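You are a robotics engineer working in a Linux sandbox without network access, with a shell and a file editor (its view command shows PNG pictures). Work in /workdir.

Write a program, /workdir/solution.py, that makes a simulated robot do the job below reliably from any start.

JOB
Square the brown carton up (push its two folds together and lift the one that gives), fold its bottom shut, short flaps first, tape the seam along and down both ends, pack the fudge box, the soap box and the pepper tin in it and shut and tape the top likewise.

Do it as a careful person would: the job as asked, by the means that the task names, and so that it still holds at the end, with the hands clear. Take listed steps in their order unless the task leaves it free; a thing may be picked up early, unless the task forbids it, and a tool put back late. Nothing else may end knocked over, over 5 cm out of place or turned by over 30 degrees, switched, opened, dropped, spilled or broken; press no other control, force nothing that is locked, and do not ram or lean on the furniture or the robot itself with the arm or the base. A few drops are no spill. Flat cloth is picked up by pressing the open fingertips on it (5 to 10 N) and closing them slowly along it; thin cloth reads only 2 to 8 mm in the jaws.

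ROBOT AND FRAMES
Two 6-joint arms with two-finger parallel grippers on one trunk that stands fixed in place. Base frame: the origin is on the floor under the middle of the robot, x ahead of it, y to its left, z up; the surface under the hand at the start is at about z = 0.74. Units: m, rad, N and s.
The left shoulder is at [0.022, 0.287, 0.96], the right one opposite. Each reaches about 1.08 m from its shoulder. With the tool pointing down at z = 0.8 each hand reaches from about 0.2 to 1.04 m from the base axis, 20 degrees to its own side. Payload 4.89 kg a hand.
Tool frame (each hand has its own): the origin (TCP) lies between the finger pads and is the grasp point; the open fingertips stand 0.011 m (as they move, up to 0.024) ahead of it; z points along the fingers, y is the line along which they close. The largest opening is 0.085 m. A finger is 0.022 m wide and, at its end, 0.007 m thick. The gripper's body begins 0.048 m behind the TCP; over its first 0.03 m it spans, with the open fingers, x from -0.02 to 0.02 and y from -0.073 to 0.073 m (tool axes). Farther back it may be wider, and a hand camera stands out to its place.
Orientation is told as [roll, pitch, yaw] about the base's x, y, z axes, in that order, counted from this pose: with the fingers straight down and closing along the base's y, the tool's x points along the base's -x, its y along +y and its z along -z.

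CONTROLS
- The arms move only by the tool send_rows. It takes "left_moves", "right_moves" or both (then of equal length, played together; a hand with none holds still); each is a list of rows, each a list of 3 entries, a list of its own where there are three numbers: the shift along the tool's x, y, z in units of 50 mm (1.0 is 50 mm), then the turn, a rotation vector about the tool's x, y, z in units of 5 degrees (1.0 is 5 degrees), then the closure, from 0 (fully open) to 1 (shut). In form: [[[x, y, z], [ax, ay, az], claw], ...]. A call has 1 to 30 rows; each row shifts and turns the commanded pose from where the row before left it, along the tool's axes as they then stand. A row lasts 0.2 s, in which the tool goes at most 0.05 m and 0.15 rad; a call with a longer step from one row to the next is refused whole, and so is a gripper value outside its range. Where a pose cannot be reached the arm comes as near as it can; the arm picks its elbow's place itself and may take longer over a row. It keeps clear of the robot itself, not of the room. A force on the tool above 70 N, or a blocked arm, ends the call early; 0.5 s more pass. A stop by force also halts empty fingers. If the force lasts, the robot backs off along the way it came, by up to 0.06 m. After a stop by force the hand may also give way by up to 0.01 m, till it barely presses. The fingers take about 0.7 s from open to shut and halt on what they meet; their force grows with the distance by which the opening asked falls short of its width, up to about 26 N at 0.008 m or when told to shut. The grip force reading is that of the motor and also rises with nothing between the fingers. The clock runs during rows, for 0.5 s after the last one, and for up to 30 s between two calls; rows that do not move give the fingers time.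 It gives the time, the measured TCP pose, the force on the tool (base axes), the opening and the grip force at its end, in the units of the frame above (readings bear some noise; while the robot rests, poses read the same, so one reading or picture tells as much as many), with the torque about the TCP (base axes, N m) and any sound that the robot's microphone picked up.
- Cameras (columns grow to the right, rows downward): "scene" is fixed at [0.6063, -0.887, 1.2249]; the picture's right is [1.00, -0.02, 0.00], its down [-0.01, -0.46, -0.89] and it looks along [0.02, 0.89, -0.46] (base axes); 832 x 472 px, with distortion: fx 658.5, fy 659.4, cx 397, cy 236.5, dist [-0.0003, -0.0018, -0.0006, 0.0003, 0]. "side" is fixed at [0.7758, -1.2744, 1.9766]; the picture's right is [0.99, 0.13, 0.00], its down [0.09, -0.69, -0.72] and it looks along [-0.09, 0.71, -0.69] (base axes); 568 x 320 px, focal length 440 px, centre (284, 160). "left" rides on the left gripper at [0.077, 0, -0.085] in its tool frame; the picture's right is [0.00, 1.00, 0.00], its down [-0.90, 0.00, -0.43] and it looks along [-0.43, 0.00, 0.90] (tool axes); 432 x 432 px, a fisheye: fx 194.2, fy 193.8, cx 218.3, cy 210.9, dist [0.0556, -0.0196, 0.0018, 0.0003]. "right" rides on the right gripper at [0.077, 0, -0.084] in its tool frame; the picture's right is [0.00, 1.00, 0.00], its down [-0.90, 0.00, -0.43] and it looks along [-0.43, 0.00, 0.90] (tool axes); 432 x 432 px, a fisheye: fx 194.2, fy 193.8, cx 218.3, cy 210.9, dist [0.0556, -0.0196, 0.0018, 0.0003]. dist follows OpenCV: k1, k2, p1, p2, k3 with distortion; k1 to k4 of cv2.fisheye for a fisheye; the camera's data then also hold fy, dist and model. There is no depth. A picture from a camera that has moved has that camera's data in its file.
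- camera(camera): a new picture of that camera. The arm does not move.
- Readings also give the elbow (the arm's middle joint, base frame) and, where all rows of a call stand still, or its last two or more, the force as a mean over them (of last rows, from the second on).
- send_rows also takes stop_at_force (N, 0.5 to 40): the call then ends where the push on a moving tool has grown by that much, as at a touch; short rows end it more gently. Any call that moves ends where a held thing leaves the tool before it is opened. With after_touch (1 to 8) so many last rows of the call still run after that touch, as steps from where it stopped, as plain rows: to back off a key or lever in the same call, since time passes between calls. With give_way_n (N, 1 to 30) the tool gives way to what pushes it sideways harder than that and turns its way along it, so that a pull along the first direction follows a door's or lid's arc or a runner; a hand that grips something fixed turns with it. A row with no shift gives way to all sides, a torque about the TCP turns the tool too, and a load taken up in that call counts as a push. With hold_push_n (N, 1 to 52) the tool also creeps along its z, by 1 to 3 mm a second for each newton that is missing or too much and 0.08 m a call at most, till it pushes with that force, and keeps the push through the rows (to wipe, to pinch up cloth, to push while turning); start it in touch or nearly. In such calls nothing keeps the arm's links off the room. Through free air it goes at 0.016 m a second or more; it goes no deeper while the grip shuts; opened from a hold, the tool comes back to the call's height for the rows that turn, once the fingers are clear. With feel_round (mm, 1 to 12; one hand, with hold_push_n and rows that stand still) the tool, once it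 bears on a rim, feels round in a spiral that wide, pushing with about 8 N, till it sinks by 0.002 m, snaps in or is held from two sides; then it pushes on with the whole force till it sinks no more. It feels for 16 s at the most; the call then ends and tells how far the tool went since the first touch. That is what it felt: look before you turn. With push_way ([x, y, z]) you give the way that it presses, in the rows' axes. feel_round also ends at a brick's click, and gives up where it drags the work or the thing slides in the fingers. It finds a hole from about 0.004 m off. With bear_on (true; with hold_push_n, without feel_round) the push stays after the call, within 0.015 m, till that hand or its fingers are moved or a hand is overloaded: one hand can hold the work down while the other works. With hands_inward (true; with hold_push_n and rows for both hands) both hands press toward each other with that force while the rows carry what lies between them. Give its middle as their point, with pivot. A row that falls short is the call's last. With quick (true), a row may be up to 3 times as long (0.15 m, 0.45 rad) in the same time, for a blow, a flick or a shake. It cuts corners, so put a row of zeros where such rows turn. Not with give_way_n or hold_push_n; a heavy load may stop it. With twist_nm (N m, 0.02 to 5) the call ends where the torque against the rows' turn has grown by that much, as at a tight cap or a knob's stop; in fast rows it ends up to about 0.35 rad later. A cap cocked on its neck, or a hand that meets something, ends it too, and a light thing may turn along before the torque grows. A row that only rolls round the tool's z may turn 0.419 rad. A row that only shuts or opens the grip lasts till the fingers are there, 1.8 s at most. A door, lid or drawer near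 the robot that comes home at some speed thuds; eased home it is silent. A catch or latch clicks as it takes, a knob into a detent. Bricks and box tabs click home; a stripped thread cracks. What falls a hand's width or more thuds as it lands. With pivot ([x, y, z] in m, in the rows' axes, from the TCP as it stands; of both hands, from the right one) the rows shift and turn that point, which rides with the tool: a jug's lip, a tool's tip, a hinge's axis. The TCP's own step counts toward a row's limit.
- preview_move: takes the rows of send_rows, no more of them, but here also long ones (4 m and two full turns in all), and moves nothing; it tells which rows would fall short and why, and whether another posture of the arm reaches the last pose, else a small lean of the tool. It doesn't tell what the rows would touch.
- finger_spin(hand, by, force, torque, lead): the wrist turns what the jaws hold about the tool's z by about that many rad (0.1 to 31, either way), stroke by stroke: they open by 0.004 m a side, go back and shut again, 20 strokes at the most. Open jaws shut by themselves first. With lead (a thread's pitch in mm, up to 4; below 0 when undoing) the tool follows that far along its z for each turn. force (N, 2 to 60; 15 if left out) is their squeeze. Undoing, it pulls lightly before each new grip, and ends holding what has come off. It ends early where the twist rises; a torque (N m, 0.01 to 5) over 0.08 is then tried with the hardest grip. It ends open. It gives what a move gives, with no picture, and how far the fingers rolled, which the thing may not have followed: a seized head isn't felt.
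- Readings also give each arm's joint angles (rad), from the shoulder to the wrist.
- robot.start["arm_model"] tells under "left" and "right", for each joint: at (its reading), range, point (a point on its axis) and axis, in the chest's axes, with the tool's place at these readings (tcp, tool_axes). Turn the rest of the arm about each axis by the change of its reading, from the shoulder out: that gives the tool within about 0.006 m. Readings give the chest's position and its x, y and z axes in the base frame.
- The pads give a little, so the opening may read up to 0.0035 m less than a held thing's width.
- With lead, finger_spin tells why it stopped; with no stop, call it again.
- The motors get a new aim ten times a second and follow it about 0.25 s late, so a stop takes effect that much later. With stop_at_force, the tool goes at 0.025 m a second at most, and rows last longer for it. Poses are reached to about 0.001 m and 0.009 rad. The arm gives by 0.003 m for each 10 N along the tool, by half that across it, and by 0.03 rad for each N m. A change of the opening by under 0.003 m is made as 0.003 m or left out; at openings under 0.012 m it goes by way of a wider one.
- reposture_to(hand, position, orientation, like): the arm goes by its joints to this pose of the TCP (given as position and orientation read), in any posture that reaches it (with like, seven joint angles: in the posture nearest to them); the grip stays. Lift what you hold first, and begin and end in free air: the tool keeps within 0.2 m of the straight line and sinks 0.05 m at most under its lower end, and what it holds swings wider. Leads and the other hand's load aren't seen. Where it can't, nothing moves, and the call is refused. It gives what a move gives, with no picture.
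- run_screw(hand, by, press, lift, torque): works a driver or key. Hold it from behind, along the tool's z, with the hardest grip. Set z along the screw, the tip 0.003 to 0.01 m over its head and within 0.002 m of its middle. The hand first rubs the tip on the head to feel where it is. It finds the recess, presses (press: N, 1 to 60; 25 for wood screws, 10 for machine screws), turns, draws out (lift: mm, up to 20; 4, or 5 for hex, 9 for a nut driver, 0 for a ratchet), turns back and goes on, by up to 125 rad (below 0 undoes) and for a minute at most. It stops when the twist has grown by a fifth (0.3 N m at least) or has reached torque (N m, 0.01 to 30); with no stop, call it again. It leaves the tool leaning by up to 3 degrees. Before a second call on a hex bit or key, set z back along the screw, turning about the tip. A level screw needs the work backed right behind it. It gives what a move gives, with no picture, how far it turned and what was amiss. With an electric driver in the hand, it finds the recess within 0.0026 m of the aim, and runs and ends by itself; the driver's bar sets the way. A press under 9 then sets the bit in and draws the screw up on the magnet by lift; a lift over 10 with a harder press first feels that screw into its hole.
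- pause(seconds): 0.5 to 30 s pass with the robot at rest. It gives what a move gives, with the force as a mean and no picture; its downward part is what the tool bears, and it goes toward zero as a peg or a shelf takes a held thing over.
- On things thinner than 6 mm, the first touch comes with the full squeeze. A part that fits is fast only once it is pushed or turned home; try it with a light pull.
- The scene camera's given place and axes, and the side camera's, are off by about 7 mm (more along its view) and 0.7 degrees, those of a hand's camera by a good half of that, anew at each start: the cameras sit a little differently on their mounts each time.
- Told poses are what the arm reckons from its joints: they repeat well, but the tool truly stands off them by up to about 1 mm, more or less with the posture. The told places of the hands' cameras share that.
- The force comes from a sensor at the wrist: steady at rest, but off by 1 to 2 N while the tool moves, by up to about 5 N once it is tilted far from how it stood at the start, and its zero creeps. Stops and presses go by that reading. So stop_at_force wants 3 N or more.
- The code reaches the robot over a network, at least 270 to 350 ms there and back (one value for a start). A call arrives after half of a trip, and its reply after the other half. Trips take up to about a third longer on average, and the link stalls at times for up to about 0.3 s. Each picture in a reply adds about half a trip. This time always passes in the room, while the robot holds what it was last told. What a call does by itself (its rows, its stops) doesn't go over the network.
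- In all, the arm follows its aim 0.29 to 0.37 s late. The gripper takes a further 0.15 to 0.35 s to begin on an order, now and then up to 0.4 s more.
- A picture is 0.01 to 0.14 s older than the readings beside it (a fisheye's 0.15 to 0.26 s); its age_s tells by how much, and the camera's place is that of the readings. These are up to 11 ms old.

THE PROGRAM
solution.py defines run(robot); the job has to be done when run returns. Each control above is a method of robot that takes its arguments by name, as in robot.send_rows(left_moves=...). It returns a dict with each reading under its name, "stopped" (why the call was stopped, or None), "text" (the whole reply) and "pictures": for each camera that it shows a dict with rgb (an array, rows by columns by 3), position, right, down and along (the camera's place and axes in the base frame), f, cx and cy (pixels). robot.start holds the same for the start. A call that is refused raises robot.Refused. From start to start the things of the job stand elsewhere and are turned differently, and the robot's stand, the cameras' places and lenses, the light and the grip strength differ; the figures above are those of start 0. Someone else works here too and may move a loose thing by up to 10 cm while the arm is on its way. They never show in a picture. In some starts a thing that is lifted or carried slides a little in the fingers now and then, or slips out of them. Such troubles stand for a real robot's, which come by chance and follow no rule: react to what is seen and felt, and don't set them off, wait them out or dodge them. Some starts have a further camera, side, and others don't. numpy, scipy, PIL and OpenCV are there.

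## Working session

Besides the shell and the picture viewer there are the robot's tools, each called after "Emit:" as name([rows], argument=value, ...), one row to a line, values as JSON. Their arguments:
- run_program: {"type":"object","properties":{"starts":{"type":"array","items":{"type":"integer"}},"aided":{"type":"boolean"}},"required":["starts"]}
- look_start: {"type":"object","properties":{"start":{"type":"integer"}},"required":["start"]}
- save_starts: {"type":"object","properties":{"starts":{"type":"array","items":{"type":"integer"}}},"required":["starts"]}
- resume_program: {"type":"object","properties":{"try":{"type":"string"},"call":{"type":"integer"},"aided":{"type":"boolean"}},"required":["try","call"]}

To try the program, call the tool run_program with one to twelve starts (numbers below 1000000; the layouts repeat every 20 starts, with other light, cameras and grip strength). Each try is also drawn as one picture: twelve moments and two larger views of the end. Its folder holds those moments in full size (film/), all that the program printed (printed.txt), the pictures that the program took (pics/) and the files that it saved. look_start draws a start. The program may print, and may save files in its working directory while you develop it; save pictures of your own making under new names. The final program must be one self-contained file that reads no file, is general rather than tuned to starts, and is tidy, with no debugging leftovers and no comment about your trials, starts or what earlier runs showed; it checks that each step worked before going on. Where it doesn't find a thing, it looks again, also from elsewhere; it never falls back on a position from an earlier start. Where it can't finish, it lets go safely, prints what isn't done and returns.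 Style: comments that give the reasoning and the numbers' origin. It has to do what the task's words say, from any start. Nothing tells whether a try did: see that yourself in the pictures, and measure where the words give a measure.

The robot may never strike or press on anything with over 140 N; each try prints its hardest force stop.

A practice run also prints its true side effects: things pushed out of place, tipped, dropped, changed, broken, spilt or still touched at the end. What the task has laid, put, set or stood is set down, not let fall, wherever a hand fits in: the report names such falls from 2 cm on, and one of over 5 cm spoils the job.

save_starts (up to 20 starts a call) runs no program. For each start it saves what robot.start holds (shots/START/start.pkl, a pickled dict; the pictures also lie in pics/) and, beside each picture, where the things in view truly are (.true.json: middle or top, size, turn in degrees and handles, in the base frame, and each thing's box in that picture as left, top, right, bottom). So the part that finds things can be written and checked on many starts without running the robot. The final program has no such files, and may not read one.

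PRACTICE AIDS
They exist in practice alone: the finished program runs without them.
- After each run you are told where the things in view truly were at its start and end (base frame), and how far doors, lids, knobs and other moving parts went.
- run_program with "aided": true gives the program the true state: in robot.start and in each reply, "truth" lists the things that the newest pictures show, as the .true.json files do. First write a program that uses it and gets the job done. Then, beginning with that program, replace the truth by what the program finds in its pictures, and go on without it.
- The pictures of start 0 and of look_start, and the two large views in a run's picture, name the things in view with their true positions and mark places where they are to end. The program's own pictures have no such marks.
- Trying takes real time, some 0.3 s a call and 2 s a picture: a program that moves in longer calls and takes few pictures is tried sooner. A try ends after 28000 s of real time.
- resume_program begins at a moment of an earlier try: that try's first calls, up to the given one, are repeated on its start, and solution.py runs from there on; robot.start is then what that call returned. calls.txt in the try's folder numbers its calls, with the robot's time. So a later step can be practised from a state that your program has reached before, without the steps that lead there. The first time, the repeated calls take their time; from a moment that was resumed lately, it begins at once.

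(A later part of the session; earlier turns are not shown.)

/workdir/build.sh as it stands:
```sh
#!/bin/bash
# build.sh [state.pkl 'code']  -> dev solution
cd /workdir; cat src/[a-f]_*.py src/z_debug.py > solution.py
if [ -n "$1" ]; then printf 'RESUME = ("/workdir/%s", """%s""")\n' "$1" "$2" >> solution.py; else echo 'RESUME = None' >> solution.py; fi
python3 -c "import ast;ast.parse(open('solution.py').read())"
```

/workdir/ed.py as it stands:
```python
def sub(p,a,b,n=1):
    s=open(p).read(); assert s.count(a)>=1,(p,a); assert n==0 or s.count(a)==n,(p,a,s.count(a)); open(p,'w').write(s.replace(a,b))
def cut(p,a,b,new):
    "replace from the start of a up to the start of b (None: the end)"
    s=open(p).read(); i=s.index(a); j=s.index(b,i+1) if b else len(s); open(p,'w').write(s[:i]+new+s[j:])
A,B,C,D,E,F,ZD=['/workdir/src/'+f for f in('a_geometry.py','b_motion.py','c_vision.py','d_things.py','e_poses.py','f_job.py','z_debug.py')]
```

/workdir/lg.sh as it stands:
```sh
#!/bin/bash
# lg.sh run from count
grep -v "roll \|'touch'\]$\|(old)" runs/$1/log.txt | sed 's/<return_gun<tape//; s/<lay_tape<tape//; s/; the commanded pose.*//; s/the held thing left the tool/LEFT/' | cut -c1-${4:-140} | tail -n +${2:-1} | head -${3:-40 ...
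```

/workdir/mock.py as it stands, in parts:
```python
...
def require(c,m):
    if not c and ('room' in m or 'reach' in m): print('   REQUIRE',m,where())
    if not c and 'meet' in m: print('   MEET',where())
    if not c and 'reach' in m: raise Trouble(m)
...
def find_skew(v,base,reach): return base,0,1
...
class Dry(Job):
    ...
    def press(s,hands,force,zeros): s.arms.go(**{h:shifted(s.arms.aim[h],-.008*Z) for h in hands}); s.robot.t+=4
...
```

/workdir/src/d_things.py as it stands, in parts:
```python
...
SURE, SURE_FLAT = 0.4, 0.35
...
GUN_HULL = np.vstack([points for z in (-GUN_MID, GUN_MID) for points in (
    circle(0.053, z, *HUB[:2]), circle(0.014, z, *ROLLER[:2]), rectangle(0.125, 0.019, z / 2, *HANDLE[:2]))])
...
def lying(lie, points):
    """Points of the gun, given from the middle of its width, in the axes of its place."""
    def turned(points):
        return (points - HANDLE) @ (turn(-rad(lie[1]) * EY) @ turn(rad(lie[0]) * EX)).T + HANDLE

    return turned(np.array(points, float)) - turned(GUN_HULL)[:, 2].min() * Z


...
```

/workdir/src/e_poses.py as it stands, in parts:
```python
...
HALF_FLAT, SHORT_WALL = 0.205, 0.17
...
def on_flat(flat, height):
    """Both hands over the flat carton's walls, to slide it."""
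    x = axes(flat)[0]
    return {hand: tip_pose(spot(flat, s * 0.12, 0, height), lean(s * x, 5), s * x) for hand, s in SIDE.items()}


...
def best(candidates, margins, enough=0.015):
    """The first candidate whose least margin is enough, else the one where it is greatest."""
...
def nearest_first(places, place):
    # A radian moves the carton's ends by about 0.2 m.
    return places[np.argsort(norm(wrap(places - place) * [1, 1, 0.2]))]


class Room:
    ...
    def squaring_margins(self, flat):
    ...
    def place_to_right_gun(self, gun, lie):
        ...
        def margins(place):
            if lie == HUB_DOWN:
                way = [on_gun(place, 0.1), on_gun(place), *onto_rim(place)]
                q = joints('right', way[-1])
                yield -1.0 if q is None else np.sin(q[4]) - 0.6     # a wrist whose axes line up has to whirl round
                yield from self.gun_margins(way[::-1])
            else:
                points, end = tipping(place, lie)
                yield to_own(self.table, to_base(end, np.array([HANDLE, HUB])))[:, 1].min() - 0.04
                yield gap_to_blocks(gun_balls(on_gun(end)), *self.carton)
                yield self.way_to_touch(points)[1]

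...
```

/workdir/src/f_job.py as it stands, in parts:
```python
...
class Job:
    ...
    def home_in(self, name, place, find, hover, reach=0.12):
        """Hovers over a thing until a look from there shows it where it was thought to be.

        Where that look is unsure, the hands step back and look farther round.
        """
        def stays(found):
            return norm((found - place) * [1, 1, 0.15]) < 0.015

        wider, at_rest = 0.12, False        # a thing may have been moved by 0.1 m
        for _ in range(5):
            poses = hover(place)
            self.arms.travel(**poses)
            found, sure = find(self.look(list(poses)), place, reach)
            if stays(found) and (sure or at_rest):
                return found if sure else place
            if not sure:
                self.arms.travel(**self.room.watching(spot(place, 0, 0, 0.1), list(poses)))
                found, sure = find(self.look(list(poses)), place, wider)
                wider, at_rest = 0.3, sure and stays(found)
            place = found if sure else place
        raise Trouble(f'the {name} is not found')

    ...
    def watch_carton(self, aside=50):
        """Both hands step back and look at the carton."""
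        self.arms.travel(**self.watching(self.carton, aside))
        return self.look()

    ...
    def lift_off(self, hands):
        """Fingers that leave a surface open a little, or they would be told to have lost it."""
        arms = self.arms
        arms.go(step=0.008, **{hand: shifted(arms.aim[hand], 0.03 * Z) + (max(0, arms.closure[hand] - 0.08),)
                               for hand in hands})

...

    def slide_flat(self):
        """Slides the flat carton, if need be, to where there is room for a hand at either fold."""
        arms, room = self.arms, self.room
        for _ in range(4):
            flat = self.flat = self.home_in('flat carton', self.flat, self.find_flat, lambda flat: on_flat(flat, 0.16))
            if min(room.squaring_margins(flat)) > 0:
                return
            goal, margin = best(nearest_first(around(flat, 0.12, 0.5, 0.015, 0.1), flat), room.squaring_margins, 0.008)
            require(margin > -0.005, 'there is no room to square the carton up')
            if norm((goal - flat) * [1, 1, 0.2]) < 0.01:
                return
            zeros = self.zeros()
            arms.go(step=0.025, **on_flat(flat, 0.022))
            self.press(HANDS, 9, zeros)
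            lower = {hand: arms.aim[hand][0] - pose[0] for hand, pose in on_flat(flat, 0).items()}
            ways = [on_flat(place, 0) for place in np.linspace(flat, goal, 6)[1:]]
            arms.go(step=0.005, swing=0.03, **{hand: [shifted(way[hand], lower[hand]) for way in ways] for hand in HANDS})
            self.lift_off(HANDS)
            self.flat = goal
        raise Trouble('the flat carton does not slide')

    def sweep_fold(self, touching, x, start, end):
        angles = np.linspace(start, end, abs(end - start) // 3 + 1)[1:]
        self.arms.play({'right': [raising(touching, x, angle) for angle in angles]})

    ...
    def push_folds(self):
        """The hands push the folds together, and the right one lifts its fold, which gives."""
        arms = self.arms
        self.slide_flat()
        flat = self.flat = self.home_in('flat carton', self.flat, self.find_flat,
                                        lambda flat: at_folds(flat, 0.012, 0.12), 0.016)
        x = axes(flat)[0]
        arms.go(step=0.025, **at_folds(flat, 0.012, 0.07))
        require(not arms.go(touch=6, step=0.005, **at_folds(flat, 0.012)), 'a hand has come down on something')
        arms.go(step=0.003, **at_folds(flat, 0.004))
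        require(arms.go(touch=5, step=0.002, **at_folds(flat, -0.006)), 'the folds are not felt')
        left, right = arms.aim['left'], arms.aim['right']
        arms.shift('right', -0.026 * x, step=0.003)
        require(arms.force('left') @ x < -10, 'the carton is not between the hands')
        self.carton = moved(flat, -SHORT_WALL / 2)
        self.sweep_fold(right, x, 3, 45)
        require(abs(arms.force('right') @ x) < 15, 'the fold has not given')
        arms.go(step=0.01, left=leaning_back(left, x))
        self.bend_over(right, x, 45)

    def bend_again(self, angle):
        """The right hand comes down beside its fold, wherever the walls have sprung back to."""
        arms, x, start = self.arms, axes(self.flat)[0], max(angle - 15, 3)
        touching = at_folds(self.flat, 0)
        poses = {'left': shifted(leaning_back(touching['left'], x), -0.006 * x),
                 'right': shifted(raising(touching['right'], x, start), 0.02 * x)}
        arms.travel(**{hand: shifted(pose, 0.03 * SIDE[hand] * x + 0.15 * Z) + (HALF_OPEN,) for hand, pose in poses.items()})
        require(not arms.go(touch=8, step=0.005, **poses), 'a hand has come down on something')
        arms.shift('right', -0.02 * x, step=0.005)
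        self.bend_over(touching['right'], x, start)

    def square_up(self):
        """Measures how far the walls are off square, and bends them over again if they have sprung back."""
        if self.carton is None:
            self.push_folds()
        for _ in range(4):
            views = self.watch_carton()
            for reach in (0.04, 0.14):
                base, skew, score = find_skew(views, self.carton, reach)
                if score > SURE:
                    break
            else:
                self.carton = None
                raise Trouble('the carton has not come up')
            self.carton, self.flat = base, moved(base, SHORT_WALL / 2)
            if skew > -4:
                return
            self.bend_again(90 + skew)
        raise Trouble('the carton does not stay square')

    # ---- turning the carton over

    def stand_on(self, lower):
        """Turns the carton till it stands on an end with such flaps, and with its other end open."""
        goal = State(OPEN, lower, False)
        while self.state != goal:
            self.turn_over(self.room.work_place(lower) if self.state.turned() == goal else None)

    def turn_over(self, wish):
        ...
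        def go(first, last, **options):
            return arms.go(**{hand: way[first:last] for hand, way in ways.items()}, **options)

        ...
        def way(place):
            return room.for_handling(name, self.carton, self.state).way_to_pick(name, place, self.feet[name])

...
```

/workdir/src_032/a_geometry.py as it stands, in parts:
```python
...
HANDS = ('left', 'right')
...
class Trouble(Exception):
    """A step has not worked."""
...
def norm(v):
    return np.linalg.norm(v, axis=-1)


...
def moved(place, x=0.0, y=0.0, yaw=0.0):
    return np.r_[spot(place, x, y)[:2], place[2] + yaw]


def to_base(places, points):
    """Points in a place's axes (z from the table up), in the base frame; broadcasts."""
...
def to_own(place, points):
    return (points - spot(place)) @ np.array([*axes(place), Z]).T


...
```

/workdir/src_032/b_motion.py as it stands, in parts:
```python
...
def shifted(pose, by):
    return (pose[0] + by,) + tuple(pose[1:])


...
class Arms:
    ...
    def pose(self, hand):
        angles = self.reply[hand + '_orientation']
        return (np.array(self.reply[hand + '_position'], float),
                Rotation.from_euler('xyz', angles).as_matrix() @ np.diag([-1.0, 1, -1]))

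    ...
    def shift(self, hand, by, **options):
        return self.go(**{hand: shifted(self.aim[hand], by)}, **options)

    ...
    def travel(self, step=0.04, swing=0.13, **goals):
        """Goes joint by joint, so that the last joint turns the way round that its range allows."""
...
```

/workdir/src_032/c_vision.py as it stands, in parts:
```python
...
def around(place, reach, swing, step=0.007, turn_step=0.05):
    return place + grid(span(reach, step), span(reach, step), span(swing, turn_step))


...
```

```bash
cd /workdir && cat > p3.py <<'EOF'
from ed import *
sub(E,'''                yield -1.0 if q is None else np.sin(q[4]) - 0.6     # a wrist whose axes line up has to whirl round
''','''                yield -1.0 if q is None else np.sin(q[4]) - 0.35    # a wrist whose axes line up has to whirl round
                yield 0.93 - to_own(self.table, to_base(place, lying(lie, GUN_HULL)))[:, 0].max()
''')
EOF
python3 p3.py; (for s in "0 1 2 3 4 5 6 7 8 9" "10 11 12 13 14 15 16 17 18 19"; do timeout 500 python3 t36.py $s 2>&1 & done; wait) | sort -n | cut -d'|' -f1-2 | paste - - - - | cut -c1-200; ls runs/032_start7 runs/032_start7/film | head -40
```

```text
0 | mR(0.76 0.18 30 m3)T(m7). 0s 	1 | mR(0.72 0.18 30 m2)T(m7). 0s 	2 | mR(0.78 0.18 30 m3)T(m7). 0s 	3 | mmR(0.78 0.14 30 m3)mT(m6). 0s 
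4 | mR(0.78 0.14 30 m3)mT(m7). 0s 	5 | mR(0.74 0.14 30 m1)mT(m7). 0s 	6 | mR(0.78 0.22 105 m-14)T(m18). 0s 	7 | mR(0.78 0.14 30 m3)mT(m7). 0s 
8 | mR(0.78 0.14 30 m3)mT(m7). 0s 	9 | mR(0.78 0.14 30 m3)mT(m7). 0s 	10 | mR(0.78 0.18 30 m3)T(m7). 0s 	11 | mR(0.78 0.14 30 m3)mT(m7). 0s 
12 | mR(0.78 0.18 30 m3)T(m6). 0s 	13 | mR(0.78 0.18 30 m3)T(m7). 0s 	14 | mR(0.78 0.14 30 m3)mT(m7). 0s 	15 | mR(0.78 0.18 30 m3)T(m6). 0s 
16 | mR(0.78 0.18 30 m3)T(m7). 0s 	17 | mR(0.78 0.14 30 m2)mT(m7). 0s 	18 | mR(0.78 0.18 30 m3)T(m7). 0s 	19 | mR(0.78 0.14 15 m3)mT(m7). 0s 
runs/032_start7:
calls.txt
film
film.png
log.txt
pics
printed.txt
seen.pkl
solution.py
state_0.pkl
state_1021.pkl
state_1025.pkl
state_103.pkl
state_1055.pkl
state_1058.pkl
state_15.pkl
state_180.pkl
state_204.pkl
state_239.pkl
state_257.pkl
state_282.pkl
state_307.pkl
state_332.pkl
state_346.pkl
state_360.pkl
state_375.pkl
state_43.pkl
state_453.pkl
state_464.pkl
state_470.pkl
state_500.pkl
state_503.pkl
state_533.pkl
state_536.pkl
state_566.pkl
state_569.pkl
state_599.pkl
state_602.pkl
state_61.pkl
state_630.pkl
```

```bash
cd /workdir && ./build.sh runs/032_start110/state_43.pkl 'self.attempt(self.square_up)'
```

```text
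(no output)
```

Emit:
resume_program(try="032_start110", call=43, aided=true)

```text
start 110: the program ran to its end; ended at 211 s after 38 calls; force stops 0; side effects: none; picture: runs/034_start110/film.png
truly, at the start (base frame, m): brown carton middle [0.598, 0.018, 0.742], turned -45.0 degrees; fudge box middle [0.35, 0.138, 0.767], turned -45.0 degrees; brown carton inside top [0.566, -0.014, 0.828], turned -45.0 degrees; soap box middle [0.428, 0.216, 0.766], turned -45.0 degrees; pepper tin middle [0.506, 0.293, 0.768], turned -45.0 degrees; open gear bag middle [0.619, 0.456, 0.794]; cabin door lever middle [0.573, 0.801, 1.021], turned to -0.0 degrees (shut 0.0, open 40.0); brown carton back bottom flap middle [0.651, -0.169, 0.752], turned to 0.0 degrees (shut 90.0, open 0.0); brown carton right bottom flap middle [0.679, -0.191, 0.745], turned to -0.0 degrees (shut 90.0, open 0.0); brown carton back wall middle [0.718, -0.102, 0.752], turned to 178.0 degrees (shut 90.0, open 0.0); carton leaflet middle [0.873, 0.258, 0.873], turned -45.0 degrees; brown carton front bottom flap middle [0.531, -0.049, 0.742], turned to 0.0 degrees (shut 90.0, open 0.0); brown carton right wall middle [0.743, -0.127, 0.745], turned to 2.0 degrees (shut 90.0, open 0.0); brown carton left bottom flap middle [0.509, -0.021, 0.749], turned to 0.0 degrees (shut 90.0, open 0.0); brown carton left wall middle [0.573, 0.043, 0.749], turned to 2.0 degrees (shut 90.0, open 0.0); brown carton back top flap middle [0.784, -0.036, 0.752], turned to 0.0 degrees (shut 90.0, open 0.0)
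truly, at the end (base frame, m): brown carton middle [0.556, 0.057, 0.742], turned -45.0 degrees; fudge box middle [0.35, 0.138, 0.767], turned -45.0 degrees; brown carton inside top [0.524, 0.026, 0.828], turned -45.0 degrees; soap box middle [0.428, 0.216, 0.766], turned -45.0 degrees; pepper tin middle [0.506, 0.293, 0.768], turned -45.0 degrees; brown carton left wall middle [0.523, 0.091, 0.787], turned to 29.4 degrees (shut 90.0, open 0.0); brown carton left top flap middle [0.586, 0.154, 0.787], turned to 0.0 degrees (shut 90.0, open 0.0); brown carton left bottom flap middle [0.459, 0.027, 0.787], turned to 0.0 degrees (shut 90.0, open 0.0); brown carton back wall middle [0.661, -0.047, 0.829], turned to 150.6 degrees (shut 90.0, open 0.0); red tape gun middle [0.901, -0.265, 0.769], turned 45.0 degrees; brown carton right wall middle [0.694, -0.08, 0.784], turned to 29.4 degrees (shut 90.0, open 0.0); brown carton back top flap middle [0.727, 0.02, 0.829], turned to 0.0 degrees (shut 90.0, open 0.0); brown carton right top flap middle [0.758, -0.016, 0.784], turned to -0.0 degrees (shut 90.0, open 0.0); brown carton front top flap middle [0.622, 0.124, 0.742], turned to 0.0 degrees (shut 90.0, open 0.0); brown carton back bottom flap middle [0.595, -0.113, 0.829], turned to 0.0 degrees (shut 90.0, open 0.0); brown carton front bottom flap middle [0.49, -0.009, 0.742], turned to 0.0 degrees (shut 90.0, open 0.0)
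truly, parts that move: cabin door lever turns from 0 (shut) to 40 (open) degrees: -0 at the start, -0 to -0 on the way, -0 at the end; brown carton back bottom flap turns from 90 (shut) to 0 (open) degrees: 0 at the start, 0 to 0 on the way, 0 at the end; brown carton right bottom flap turns from 90 (shut) to 0 (open) degrees: -0 at the start, -0 to -0 on the way, -0 at the end; brown carton back wall turns from 90 (shut) to 0 (open) degrees: 178 at the start, 92.1 to 178 on the way, 150.6 at the end; brown carton front bottom flap turns from 90 (shut) to 0 (open) degrees: 0 at the start, 0 to 0 on the way, 0 at the end; brown carton right wall turns from 90 (shut) to 0 (open) degrees: 2 at the start, 2 to 87.9 on the way, 29.4 at the end; brown carton left bottom flap turns from 90 (shut) to 0 (open) degrees: 0 at the start, 0 to 0 on the way, 0 at the end; brown carton left wall turns from 90 (shut) to 0 (open) degrees: 2 at the start, 2 to 87.9 on the way, 29.4 at the end
square up, try 1: a hand has come down on something
square up, try 2: a hand has come down on something
square up, try 3: a hand has come down on something
square up, try 4: a hand has come down on something
FAILED Trouble('a hand has come down on something')
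```

```bash
cd /workdir; cut -c1-150 runs/034*/log.txt | tail -20;  ./build.sh runs/032_start112/state_$(ls runs/032_start112 | grep -o 'state_[0-9]*' | cut -d_ -f2 | sort -n | awk '$1>=185' | head -1).pkl 'x' ; ./lg.sh 032_start112 1 400 | grep -A14 "tape, try 1" | head -20; ls runs/032_start112 | grep state | tr '\n' ' '
```

```text
 102 47 skew -60 0.55 moved [-68 46 0.2] err [-77 -0 0.4] Bw151 lw29 rw29
 102 47 >> bend_again
 118 50   ! bend_again<square_up ['touch']
 119 50 PRINT square up, try 1: a hand has come down on something
 129 53 >> square_up
 133 57 skew -58 0.57 moved [0 -1 -0.4] err [-76 -1 0.1] Bw151 lw29 rw29
 133 57 >> bend_again
 139 59   ! bend_again<square_up ['touch']
 146 59 PRINT square up, try 2: a hand has come down on something
 157 62 >> square_up
 161 66 skew -58 0.57 moved [-0 0 -0.0] err [-77 -1 0.0] Bw151 lw29 rw29
 161 66 >> bend_again
 167 68   ! bend_again<square_up ['touch']
 174 68 PRINT square up, try 3: a hand has come down on something
 183 71 >> square_up
 188 75 skew -58 0.57 moved [0 -0 0.0] err [-76 -1 0.1] Bw151 lw29 rw29
 188 75 >> bend_again
 200 78   ! bend_again<square_up ['touch']
 202 78 PRINT square up, try 4: a hand has come down on something
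 211 81 FAILED Trouble('a hand has come down on something') 
 346 155 PRINT tape, try 1: what the hand held has left it
 346 155 >> put_gun_back
 369 167 >> tape
 374 171 find_carton<tape carton 0.12/125 moved [-19 7 -4.3] err [44 -78 31.3] Bbf53 Bw92 fbf53 lw88 rbf95 rw88
 378 175 find_carton<tape carton 0.28/160 moved [8 91 -24.2] err [16 6 11.4] Bbf53 Bw92 fbf53 lw88 rbf95 rw88
 384 179 find_carton<tape carton 0.12/127 moved [-23 9 -4.0] err [39 -79 31.6] Bbf53 Bw92 fbf53 lw88 rbf95 rw88
 389 183 find_carton<tape carton 0.54/162 moved [-9 95 -35.7] err [0 -1 -0.0] Bbf53 Bw92 fbf53 lw88 rbf95 rw88
 401 187 find_carton<tape carton 0.53/142 moved [1 -2 -0.7] err [2 -3 -0.7] Bbf53 Bw92 fbf53 lw88 rbf95 rw88
 415 196 tape carton 0.43/109 moved [1 -0 0.1] err [2 -3 -0.6] Bw92 lw88 rbf95 rw88
 415 196 >> take_gun
 424 199 spy_gun<take_gun<tape gun 0.62/64 True  moved [154 -71 -86.9] err [-204 -96 10.0]
 424 199 PRINT take gun, try 1: a place is out of reach
 435 202 >> take_gun
 441 205 spy_gun<take_gun<tape gun 0.64/64 True  moved [154 -71 -87.0] err [-203 -95 9.9]
 441 205 PRINT take gun, try 2: a place is out of reach
state_0.pkl state_103.pkl state_113.pkl state_119.pkl state_15.pkl state_155.pkl state_167.pkl state_196.pkl state_199.pkl state_202.pkl state_205.pkl state_208.pkl state_211.pkl state_214.pkl state_217.pkl state_220.pkl state_223.pkl state_226.pkl state_229.pkl state_232.pkl state_236.pkl state_250.pkl state_253.pkl state_256.pkl state_259.pkl state_262.pkl state_265.pkl state_268.pkl state_271.pkl state_274.pkl state_277.pkl state_280.pkl state_283.pkl state_286.pkl state_43.pkl state_61.pkl state_75.pkl state_89.pkl 
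```

```bash
cd /workdir && sed -n 44,54p runs/034_start110/calls.txt | cut -c1-260; ls runs/034_start110/film
```

```text
44 100.5 s send_rows
45 101.8 s pause
46 102.1 s camera
47 102.6 s camera
48 111.0 s send_rows
49 118.0 s send_rows
50 119.2 s send_rows
51 121.0 s send_rows
52 124.5 s send_rows
53 128.7 s send_rows
54 132.1 s send_rows
00_21s.png
01_43s.png
02_56s.png
03_67s.png
04_85s.png
05_97s.png
06_118s.png
07_132s.png
08_149s.png
09_174s.png
10_193s.png
11_211s.png
```

View /workdir/runs/034_start110/film.png

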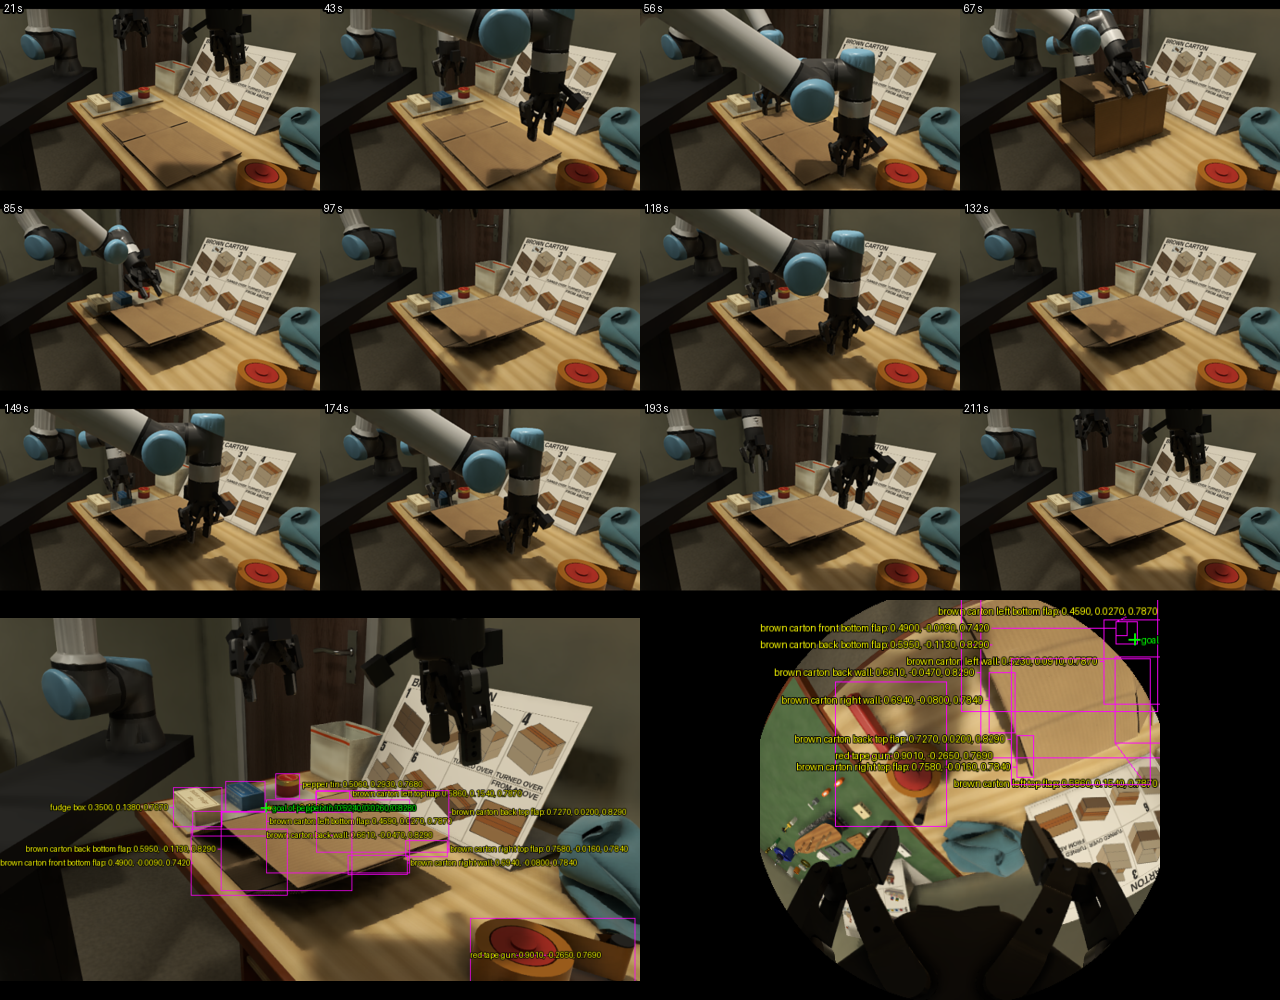

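```bash
cd /workdir && cat > p4.py <<'EOF'
from ed import *
cut(F,'    def slide_flat(','    def sweep_fold','''    def slide_flat(self):
        """Slides the flat carton to where there is room for a hand at either fold. Tells whether it had to."""
        arms, room, flat = self.arms, self.room, self.flat
        if min(room.squaring_margins(flat)) > 0:
            return False
        goal, margin = best(nearest_first(around(flat, 0.12, 0.5, 0.015, 0.1), flat), room.squaring_margins, 0.008)
        require(margin > -0.005, 'there is no room to square the carton up')
        if norm((goal - flat) * [1, 1, 0.2]) < 0.01:
            return False
        arms.travel(**on_flat(flat, 0.16))
        zeros = self.zeros()
        arms.go(step=0.015, **on_flat(flat, 0.022))
        self.press(HANDS, 9, zeros)
        lower = {hand: arms.aim[hand][0] - pose[0] for hand, pose in on_flat(flat, 0).items()}
        ways = [on_flat(place, 0) for place in np.linspace(flat, goal, 6)[1:]]
        arms.go(step=0.005, swing=0.03, **{hand: [shifted(way[hand], lower[hand]) for way in ways] for hand in HANDS})
        self.lift_off(HANDS)
        self.flat = goal
        arms.go(step=0.02, **on_flat(goal, 0.16))
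        return True

''')
sub(F,'''        self.slide_flat()
        flat = self.flat = self.home_in(''','''        for _ in range(4):
            self.flat = self.home_in('flat carton', self.flat, self.find_flat, lambda flat: on_flat(flat, 0.16))
            if not self.slide_flat():
                break
        flat = self.flat = self.home_in(''')
sub(F,'''        require(not arms.go(touch=8, step=0.005, **poses), 'a hand has come down on something')
        arms.shift('right', -0.02 * x, step=0.005)
''','''        arms.go(touch=5, step=0.005, left=poses['left'])        # on the board's edge, it still backs a steep wall
        require(not arms.go(touch=8, step=0.005, right=poses['right']), 'a hand has come down on the carton')
        arms.shift('right', -0.02 * x, step=0.005)
''')
sub(F,'''        for _ in range(4):
            views = self.watch_carton()
            for reach''','''        for _ in range(5):
            views = self.watch_carton()
            for reach''')
sub(F,'''            self.bend_again(90 + skew)
''','''            if skew > -45 or not self.slide_flat():
                self.bend_again(90 + skew)
''')
EOF
python3 p4.py; ./build.sh runs/032_start110/state_43.pkl 'self.attempt(self.square_up)'
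```

```text
(no output)
```

Emit:
resume_program(try="032_start110", call=43, aided=true)

```text
start 110: the program ran to its end; ended at 215 s after 51 calls; force stops 0; side effects: none; picture: runs/035_start110/film.png
truly, at the start (base frame, m): brown carton middle [0.598, 0.018, 0.742], turned -45.0 degrees; fudge box middle [0.35, 0.138, 0.767], turned -45.0 degrees; brown carton inside top [0.566, -0.014, 0.828], turned -45.0 degrees; soap box middle [0.428, 0.216, 0.766], turned -45.0 degrees; pepper tin middle [0.506, 0.293, 0.768], turned -45.0 degrees; open gear bag middle [0.619, 0.456, 0.794]; cabin door lever middle [0.573, 0.801, 1.021], turned to -0.0 degrees (shut 0.0, open 40.0); brown carton back bottom flap middle [0.651, -0.169, 0.752], turned to 0.0 degrees (shut 90.0, open 0.0); brown carton right bottom flap middle [0.679, -0.191, 0.745], turned to -0.0 degrees (shut 90.0, open 0.0); brown carton back wall middle [0.718, -0.102, 0.752], turned to 178.0 degrees (shut 90.0, open 0.0); carton leaflet middle [0.873, 0.258, 0.873], turned -45.0 degrees; brown carton front bottom flap middle [0.531, -0.049, 0.742], turned to 0.0 degrees (shut 90.0, open 0.0); brown carton right wall middle [0.743, -0.127, 0.745], turned to 2.0 degrees (shut 90.0, open 0.0); brown carton left bottom flap middle [0.509, -0.021, 0.749], turned to 0.0 degrees (shut 90.0, open 0.0); brown carton left wall middle [0.573, 0.043, 0.749], turned to 2.0 degrees (shut 90.0, open 0.0); brown carton back top flap middle [0.784, -0.036, 0.752], turned to 0.0 degrees (shut 90.0, open 0.0)
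truly, at the end (base frame, m): brown carton middle [0.573, 0.039, 0.742], turned -44.0 degrees; fudge box middle [0.35, 0.138, 0.767], turned -45.0 degrees; brown carton inside top [0.541, 0.007, 0.828], turned -44.0 degrees; soap box middle [0.428, 0.216, 0.766], turned -45.0 degrees; pepper tin middle [0.506, 0.293, 0.768], turned -45.0 degrees; brown carton back bottom flap middle [0.51, -0.032, 0.915], turned to 0.0 degrees (shut 90.0, open 0.0); brown carton back wall middle [0.576, 0.035, 0.915], turned to 91.6 degrees (shut 90.0, open 0.0); brown carton back top flap middle [0.641, 0.103, 0.915], turned to 0.0 degrees (shut 90.0, open 0.0); brown carton right bottom flap middle [0.599, -0.112, 0.828], turned to -0.0 degrees (shut 90.0, open 0.0); brown carton left wall middle [0.487, 0.122, 0.829], turned to 88.4 degrees (shut 90.0, open 0.0); brown carton left bottom flap middle [0.424, 0.058, 0.829], turned to 0.0 degrees (shut 90.0, open 0.0); brown carton left top flap middle [0.55, 0.186, 0.829], turned to 0.0 degrees (shut 90.0, open 0.0); brown carton right wall middle [0.661, -0.048, 0.829], turned to 88.4 degrees (shut 90.0, open 0.0); brown carton right top flap middle [0.724, 0.016, 0.828], turned to -0.0 degrees (shut 90.0, open 0.0); narrow board middle [0.428, 0.216, 0.744], turned -45.0 degrees; brown carton front bottom flap middle [0.507, -0.029, 0.742], turned to 0.1 degrees (shut 90.0, open 0.0)
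truly, parts that move: cabin door lever turns from 0 (shut) to 40 (open) degrees: -0 at the start, -0 to -0 on the way, -0 at the end; brown carton back bottom flap turns from 90 (shut) to 0 (open) degrees: 0 at the start, 0 to 0 on the way, 0 at the end; brown carton right bottom flap turns from 90 (shut) to 0 (open) degrees: -0 at the start, -0 to -0 on the way, -0 at the end; brown carton back wall turns from 90 (shut) to 0 (open) degrees: 178 at the start, 47 to 178 on the way, 91.6 at the end; brown carton front bottom flap turns from 90 (shut) to 0 (open) degrees: 0 at the start, 0 to 0.1 on the way, 0.1 at the end; brown carton right wall turns from 90 (shut) to 0 (open) degrees: 2 at the start, 2 to 133 on the way, 88.4 at the end; brown carton left bottom flap turns from 90 (shut) to 0 (open) degrees: 0 at the start, 0 to 0 on the way, 0 at the end; brown carton left wall turns from 90 (shut) to 0 (open) degrees: 2 at the start, 2 to 133 on the way, 88.4 at the end
square up, try 1: the carton has not come up
DONE
```

```bash
cd /workdir; cut -c1-150 runs/035*/log.txt | tail -20;  ./build.sh runs/032_start112/state_196.pkl 'self.gun_astray = True; self.attempt(self.take_gun, hands=["right"], tries=3); self.attempt(self.return_gun, hands=["right"])'
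```

```text
  99 43 >> square_up
 102 47 skew -16 0.30 moved [32 -1 0.1] err [23 -47 0.3] Bw151 lw29 rw29
 102 47 skew -60 0.56 moved [-68 46 0.1] err [-77 -0 0.4] Bw151 lw29 rw29
 137 63 skew -28 0.31 moved [2 -35 0.1] err [-125 -34 -0.2] Bw178 lw2 rw2
 137 63 skew -56 0.36 moved [-151 -37 -0.5] err [-278 -35 -0.7] Bw178 lw2 rw2
 137 63 PRINT square up, try 1: the carton has not come up
 150 66 >> square_up
 155 70 push_folds<square_up flat 0.45/152 True  moved [-1 -0 0.2] err [-0 -0 -0.4]
 160 74 push_folds<square_up flat 0.43/79 True  moved [-0 -0 0.0] err [-1 -0 -0.4]
 168 78   ! push_folds<square_up ['touch']
 214 94 skew -2 0.59 moved [-12 -1 -0.2] err [-1 -1 -0.2] 
 214 94 DONE
```

Emit:
resume_program(try="032_start112", call=196, aided=true)

```text
start 112: the program ran to its end; ended at 547 s after 55 calls; force stops 0; side effects: carton back bottom is still touched; carton front bottom is still touched; picture: runs/036_start112/film.png
truly, at the start (base frame, m): brown carton middle [0.624, -0.042, 0.742], turned -55.0 degrees; fudge box middle [0.403, 0.072, 0.767], turned -44.0 degrees; brown carton inside top [0.587, -0.068, 0.828], turned -55.0 degrees; soap box middle [0.479, 0.151, 0.766], turned -44.0 degrees; pepper tin middle [0.556, 0.231, 0.768], turned -44.0 degrees; brown carton back bottom flap middle [0.644, -0.235, 0.752], turned to 0.0 degrees (shut 90.0, open 0.0); brown carton right bottom flap middle [0.668, -0.262, 0.745], turned to -0.0 degrees (shut 90.0, open 0.0); open gear bag middle [0.654, 0.421, 0.794]; brown carton back wall middle [0.721, -0.182, 0.752], turned to 178.0 degrees (shut 90.0, open 0.0); brown carton front bottom flap middle [0.547, -0.096, 0.742], turned to 0.0 degrees (shut 90.0, open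 0.0); brown carton left bottom flap middle [0.53, -0.065, 0.749], turned to 0.0 degrees (shut 90.0, open 0.0); brown carton right wall middle [0.742, -0.211, 0.745], turned to 2.0 degrees (shut 90.0, open 0.0); brown carton left wall middle [0.604, -0.014, 0.749], turned to 2.0 degrees (shut 90.0, open 0.0); brown carton back top flap middle [0.798, -0.128, 0.752], turned to 0.0 degrees (shut 90.0, open 0.0); brown carton right top flap middle [0.815, -0.159, 0.745], turned to -0.0 degrees (shut 90.0, open 0.0); brown carton front top flap middle [0.701, 0.011, 0.742], turned to 0.0 degrees (shut 90.0, open 0.0)
truly, at the end (base frame, m): brown carton middle [0.602, -0.018, 0.876], turned -61.0 degrees; fudge box middle [0.403, 0.073, 0.767], turned -44.0 degrees; brown carton inside top [0.677, 0.024, 0.921], turned -61.0 degrees; soap box middle [0.479, 0.152, 0.766], turned -44.0 degrees; pepper tin middle [0.556, 0.231, 0.768], turned -44.0 degrees; brown carton front bottom flap middle [0.639, 0.003, 0.931], turned to 84.2 degrees (shut 90.0, open 0.0); brown carton back bottom flap middle [0.719, 0.04, 0.932], turned to 83.4 degrees (shut 90.0, open 0.0); brown carton left bottom flap middle [0.639, 0.089, 0.923], turned to 89.6 degrees (shut 90.0, open 0.0); brown carton right bottom flap middle [0.719, -0.047, 0.92], turned to 94.6 degrees (shut 90.0, open 0.0); brown carton back wall middle [0.756, 0.061, 0.876], turned to 92.3 degrees (shut 90.0, open 0.0); brown carton left wall middle [0.62, 0.128, 0.876], turned to 87.7 degrees (shut 90.0, open 0.0); red tape gun middle [0.934, -0.271, 0.769], turned 48.0 degrees; brown carton right wall middle [0.738, -0.085, 0.876], turned to 87.7 degrees (shut 90.0, open 0.0); brown carton front top flap middle [0.602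, -0.018, 0.783], turned to -0.0 degrees (shut 90.0, open 0.0); brown carton back top flap middle [0.755, 0.06, 0.783], turned to 1.4 degrees (shut 90.0, open 0.0); brown carton left top flap middle [0.62, 0.128, 0.787], turned to -0.0 degrees (shut 90.0, open 0.0)
truly, parts that move: brown carton back bottom flap turns from 90 (shut) to 0 (open) degrees: 0 at the start, -1 to 90.3 on the way, 83.4 at the end; brown carton right bottom flap turns from 90 (shut) to 0 (open) degrees: -0 at the start, -0 to 156.9 on the way, 94.6 at the end; brown carton back wall turns from 90 (shut) to 0 (open) degrees: 178 at the start, 45.1 to 178 on the way, 92.3 at the end; brown carton front bottom flap turns from 90 (shut) to 0 (open) degrees: 0 at the start, 0 to 90.3 on the way, 84.2 at the end; brown carton left bottom flap turns from 90 (shut) to 0 (open) degrees: 0 at the start, 0 to 145.2 on the way, 89.6 at the end; brown carton right wall turns from 90 (shut) to 0 (open) degrees: 2 at the start, 2 to 134.9 on the way, 87.7 at the end; brown carton left wall turns from 90 (shut) to 0 (open) degrees: 2 at the start, 2 to 134.9 on the way, 87.7 at the end; brown carton back top flap turns from 90 (shut) to 0 (open) degrees: 0 at the start, 0 to 1.7 on the way, 1.4 at the end
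DONE
```

```bash
cd /workdir; cut -c1-150 runs/036*/log.txt | tail -40
```

```text
 416 196 >> take_gun
 416 196 >> recover_gun
 422 199 fallen gun ((0, 0), np.True_) [0.802 0.378] -154 err - z 0
 422 199 >> drag_gun
 430 202   ! drag_gun<recover_gun<spy_gun<take_gun ['touch']
 452 210 fallen gun ((0, 0), np.True_) [0.787 0.286] -151 err [2 2 -0.2] z 0.769
 460 213 spy_gun<take_gun gun 0.65/32 True  moved [-2 -2 -0.5] err [-0 -0 -0.7]
 460 213 >> move_gun
 484 222 >> recover_gun
 488 225 fallen gun ((0, 0), np.True_) [0.78  0.215] 94 err [-6 2 0.7] z 0.769
 497 228 spy_gun<take_gun gun 0.54/58 True  moved [1 -1 0.3] err [-5 1 1.0]
 505 233 take_gun gun 0.48/48 True  moved [1 -0 0.0] err [-4 1 1.0]
 521 239 check_gun<take_gun slip 0.62/42 [-0.   3.1  0.3] true dz dx [ 3.  3. -0.]
 521 239 >> put_gun_back
 523 241 check_gun<put_gun_back<spy_gun<return_gu slip 0.61/42 [-0.1  3.   0.3] true dz dx [ 3.  3. -0.]
 534 245   ! put_gun_back<spy_gun<return_gun ['touch']
 546 251 spy_gun<return_gun gun 0.62/58 True  moved [2 1 0.4] err [-1 -0 0.4]
 546 251 DONE
```

```bash
cd /workdir && cat > p5.py <<'EOF'
from ed import *
cut(F,'    def square_up(','    # ---- turning the carton over','''    def square_up(self):
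        """Measures how far the walls are off square, and bends them over again if they have sprung back."""
        for _ in range(5):
            if self.carton is None:
                self.push_folds()
            views = self.watch_carton()
            base, skew, score = find_skew(views, self.carton, 0.04)
            if score < SURE:
                base, skew, score = find_skew(views, self.carton, 0.14)
            self.carton = base if score > SURE else None
            require(score > SURE, 'the carton has not come up')
            self.flat = moved(base, SHORT_WALL / 2)
            if skew > -4:
                return
            if skew < -45 and self.slide_flat():
                self.carton = None      # the hands have pressed it flat again
            else:
                self.bend_again(90 + skew)
        raise Trouble('the carton does not stay square')

''')
EOF
python3 p5.py; ./build.sh runs/032_start7/state_470.pkl 'self.gun_astray = True; self.attempt(self.return_gun, hands=["right"], tries=2)'
```

```text
(no output)
```

Emit:
resume_program(try="032_start7", call=470, aided=true)

```text
start 7: the program ran to its end; ended at 1060 s after 27 calls; force stops 0; side effects: none; picture: runs/037_start7/film.png
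truly, at the start (base frame, m): brown carton middle [0.633, -0.088, 0.742], turned -45.0 degrees; fudge box middle [0.539, 0.241, 0.767], turned 144.0 degrees; brown carton inside top [0.601, -0.12, 0.828], turned -45.0 degrees; soap box middle [0.474, 0.153, 0.766], turned 144.0 degrees; pepper tin middle [0.409, 0.064, 0.768], turned 144.0 degrees; open gear bag middle [0.654, 0.35, 0.794]; brown carton front bottom flap middle [0.567, -0.155, 0.742], turned to 0.0 degrees (shut 90.0, open 0.0); brown carton left bottom flap middle [0.544, -0.127, 0.749], turned to 0.0 degrees (shut 90.0, open 0.0); brown carton back bottom flap middle [0.687, -0.275, 0.752], turned to 0.0 degrees (shut 90.0, open 0.0); carton leaflet middle [0.908, 0.152, 0.873], turned -45.0 degrees; brown carton right bottom flap middle [0.714, -0.297, 0.745], turned to -0.0 degrees (shut 90.0, open 0.0); narrow board middle [0.474, 0.153, 0.744], turned 144.0 degrees; brown carton left wall middle [0.608, -0.064, 0.749], turned to 2.0 degrees (shut 90.0, open 0.0); brown carton back wall middle [0.753, -0.209, 0.752], turned to 178.0 degrees (shut 90.0, open 0.0); brown carton right wall middle [0.778, -0.234, 0.745], turned to 2.0 degrees (shut 90.0, open 0.0); brown carton left top flap middle [0.672, 0.0, 0.749], turned to 0.0 degrees (shut 90.0, open 0.0)
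truly, at the end (base frame, m): brown carton middle [0.694, -0.067, 0.792], turned -25.0 degrees; fudge box middle [0.659, -0.143, 0.761], turned 65.0 degrees; brown carton inside top [0.657, -0.145, 0.748], turned -25.0 degrees; soap box middle [0.64, -0.18, 0.796], turned 65.0 degrees; pepper tin middle [0.674, -0.107, 0.799], turned -91.0 degrees; red tape gun middle [0.954, -0.373, 0.769], turned 40.0 degrees; brown carton front top flap middle [0.675, -0.106, 0.843], turned to 90.3 degrees (shut 90.0, open 0.0); brown carton left top flap middle [0.586, -0.112, 0.838], turned to 90.9 degrees (shut 90.0, open 0.0); brown carton right top flap middle [0.728, -0.179, 0.838], turned to 91.0 degrees (shut 90.0, open 0.0); brown carton back top flap middle [0.639, -0.185, 0.843], turned to 90.1 degrees (shut 90.0, open 0.0); lifeboat middle [1.064, -0.534, 0.746], turned -45.0 degrees; brown carton left wall middle [0.547, -0.094, 0.792], turned to 89.7 degrees (shut 90.0, open 0.0); brown carton front bottom flap middle [0.675, -0.106, 0.742], turned to 90.0 degrees (shut 90.0, open 0.0); cabin block middle [1.138, -0.467, 0.747], turned -45.0 degrees; brown carton right wall middle [0.767, -0.197, 0.792], turned to 89.7 degrees (shut 90.0, open 0.0); brown carton left bottom flap middle [0.586, -0.112, 0.746], turned to 90.9 degrees (shut 90.0, open 0.0)
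truly, parts that move: brown carton front bottom flap turns from 90 (shut) to 0 (open) degrees: 0 at the start, 0 to 90.3 on the way, 90 at the end; brown carton left bottom flap turns from 90 (shut) to 0 (open) degrees: 0 at the start, 0 to 156.7 on the way, 90.9 at the end; brown carton back bottom flap turns from 90 (shut) to 0 (open) degrees: 0 at the start, 0 to 90.3 on the way, 90 at the end; brown carton right bottom flap turns from 90 (shut) to 0 (open) degrees: -0 at the start, -0 to 144.5 on the way, 89.7 at the end; brown carton left wall turns from 90 (shut) to 0 (open) degrees: 2 at the start, 2 to 134.7 on the way, 89.7 at the end; brown carton back wall turns from 90 (shut) to 0 (open) degrees: 178 at the start, 45.3 to 178 on the way, 90.3 at the end; brown carton right wall turns from 90 (shut) to 0 (open) degrees: 2 at the start, 2 to 134.7 on the way, 89.7 at the end; brown carton left top flap turns from 90 (shut) to 0 (open) degrees: 0 at the start, 0 to 150.3 on the way, 90.9 at the end
DONE
```

```bash
cd /workdir; cut -c1-150 runs/037*/log.txt | tail -40
```

```text
 993 470 >> recover_gun
 997 473 fallen gun ((-90, 21.6), np.True_) [0.831 0.174] 170 err [-0 16 0.2] z 0.789
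 997 473 >> right_gun
1020 480 fallen gun ((0, 0), np.True_) [0.863 0.295] 144 err [-2 3 -1.6] z 0.769
1026 483 spy_gun<return_gun gun 0.70/28 True  moved [-3 -4 1.6] err [-6 -1 -0.1]
1026 483 >> move_gun
1047 491 >> recover_gun
1051 494 fallen gun ((0, 0), np.True_) [0.816 0.201] 85 err [-2 1 -0.1] z 0.769
1059 497 spy_gun<return_gun gun 0.67/54 True  moved [1 -3 0.1] err [-1 -2 -0.0]
1059 497 DONE
```

```bash
cd /workdir && ./build.sh runs/032_start7/state_470.pkl 'gun, lie = self.seek_gun()
pts = tipping(gun, lie)[0]; hub = to_base(gun, lying(lie, HUB)); y = axes(gun)[1]
globals().update(hub=hub, y=y)
pts = [p - 2 * y * ((p - hub) @ y) for p in pts]
above, beside, beyond = self.gun_room().way_to_touch(pts)[0]
self.arms.travel(right=above); self.arms.go(touch=6, step=0.005, right=beside); self.arms.go(touch=15, step=0.005, right=beyond); self.arms.shift("right", 0.08 * Z)
self.gun_astray = True; self.attempt(self.return_gun, hands=["right"], tries=2)'
```

```text
(no output)
```

Emit:
resume_program(try="032_start7", call=470, aided=true)

```text
start 7: the program ran to its end; ended at 1087 s after 34 calls; force stops 0; side effects: none; picture: runs/038_start7/film.png
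truly, at the start (base frame, m): brown carton middle [0.633, -0.088, 0.742], turned -45.0 degrees; fudge box middle [0.539, 0.241, 0.767], turned 144.0 degrees; brown carton inside top [0.601, -0.12, 0.828], turned -45.0 degrees; soap box middle [0.474, 0.153, 0.766], turned 144.0 degrees; pepper tin middle [0.409, 0.064, 0.768], turned 144.0 degrees; open gear bag middle [0.654, 0.35, 0.794]; brown carton front bottom flap middle [0.567, -0.155, 0.742], turned to 0.0 degrees (shut 90.0, open 0.0); brown carton left bottom flap middle [0.544, -0.127, 0.749], turned to 0.0 degrees (shut 90.0, open 0.0); brown carton back bottom flap middle [0.687, -0.275, 0.752], turned to 0.0 degrees (shut 90.0, open 0.0); carton leaflet middle [0.908, 0.152, 0.873], turned -45.0 degrees; brown carton right bottom flap middle [0.714, -0.297, 0.745], turned to -0.0 degrees (shut 90.0, open 0.0); narrow board middle [0.474, 0.153, 0.744], turned 144.0 degrees; brown carton left wall middle [0.608, -0.064, 0.749], turned to 2.0 degrees (shut 90.0, open 0.0); brown carton back wall middle [0.753, -0.209, 0.752], turned to 178.0 degrees (shut 90.0, open 0.0); brown carton right wall middle [0.778, -0.234, 0.745], turned to 2.0 degrees (shut 90.0, open 0.0); brown carton left top flap middle [0.672, 0.0, 0.749], turned to 0.0 degrees (shut 90.0, open 0.0)
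truly, at the end (base frame, m): brown carton middle [0.694, -0.067, 0.792], turned -25.0 degrees; red tape gun middle [0.942, -0.372, 0.769], turned 45.0 degrees; brown carton front top flap middle [0.675, -0.106, 0.843], turned to 90.3 degrees (shut 90.0, open 0.0); brown carton left top flap middle [0.586, -0.112, 0.838], turned to 90.9 degrees (shut 90.0, open 0.0); brown carton right top flap middle [0.728, -0.179, 0.838], turned to 91.0 degrees (shut 90.0, open 0.0); brown carton back top flap middle [0.639, -0.185, 0.843], turned to 90.1 degrees (shut 90.0, open 0.0); lifeboat middle [1.064, -0.534, 0.746], turned -45.0 degrees; brown carton left wall middle [0.547, -0.094, 0.792], turned to 89.7 degrees (shut 90.0, open 0.0); cabin block middle [1.138, -0.467, 0.747], turned -45.0 degrees; brown carton right wall middle [0.767, -0.197, 0.792], turned to 89.7 degrees (shut 90.0, open 0.0); brown carton back wall middle [0.62, -0.224, 0.792], turned to 90.3 degrees (shut 90.0, open 0.0); lifeboat middle [1.114, -0.583, 0.746], turned -45.0 degrees; carton leaflet middle [0.908, 0.152, 0.873], turned -45.0 degrees; long deckhouse middle [1.216, -0.41, 0.748], turned -45.0 degrees; radar mast middle [1.163, -0.633, 0.758], turned -45.0 degrees; narrow board middle [0.474, 0.153, 0.744], turned 144.0 degrees
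truly, parts that move: brown carton front bottom flap turns from 90 (shut) to 0 (open) degrees: 0 at the start, 0 to 0 on the way, 0 at the end; brown carton left bottom flap turns from 90 (shut) to 0 (open) degrees: 0 at the start, 0 to 0 on the way, 0 at the end; brown carton back bottom flap turns from 90 (shut) to 0 (open) degrees: 0 at the start, 0 to 90 on the way, 90 at the end; brown carton right bottom flap turns from 90 (shut) to 0 (open) degrees: -0 at the start, -0 to -0 on the way, -0 at the end; brown carton left wall turns from 90 (shut) to 0 (open) degrees: 2 at the start, 2 to 89.7 on the way, 89.7 at the end; brown carton back wall turns from 90 (shut) to 0 (open) degrees: 178 at the start, 90.3 to 178 on the way, 90.3 at the end; brown carton right wall turns from 90 (shut) to 0 (open) degrees: 2 at the start, 2 to 89.7 on the way, 89.7 at the end; brown carton left top flap turns from 90 (shut) to 0 (open) degrees: 0 at the start, 0 to 90.9 on the way, 90.9 at the end
DONE
```

```bash
cd /workdir; cut -c1-150 runs/038*/log.txt | tail -40
```

```text
 997 473 fallen gun ((-90, 21.6), np.True_) [0.831 0.174] 170 err [-0 16 0.4] z 0.789
1015 477 >> recover_gun
1022 480 fallen gun ((-90, 21.6), np.True_) [0.827 0.096] -168 err [2 16 0.9] z 0.789
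1022 480 >> right_gun
1046 487 fallen gun ((0, 0), np.True_) [0.812 0.222] 174 err [-1 2 -0.3] z 0.769
1052 490 spy_gun<return_gun gun 0.60/53 True  moved [-1 -5 0.5] err [-2 -3 0.2]
1052 490 >> move_gun
1072 498 >> recover_gun
1078 501 fallen gun ((0, 0), np.True_) [0.807 0.193] 91 err [-3 1 0.3] z 0.769
1086 504 spy_gun<return_gun gun 0.69/58 True  moved [4 -3 0.2] err [2 -2 0.5]
1086 504 DONE
```

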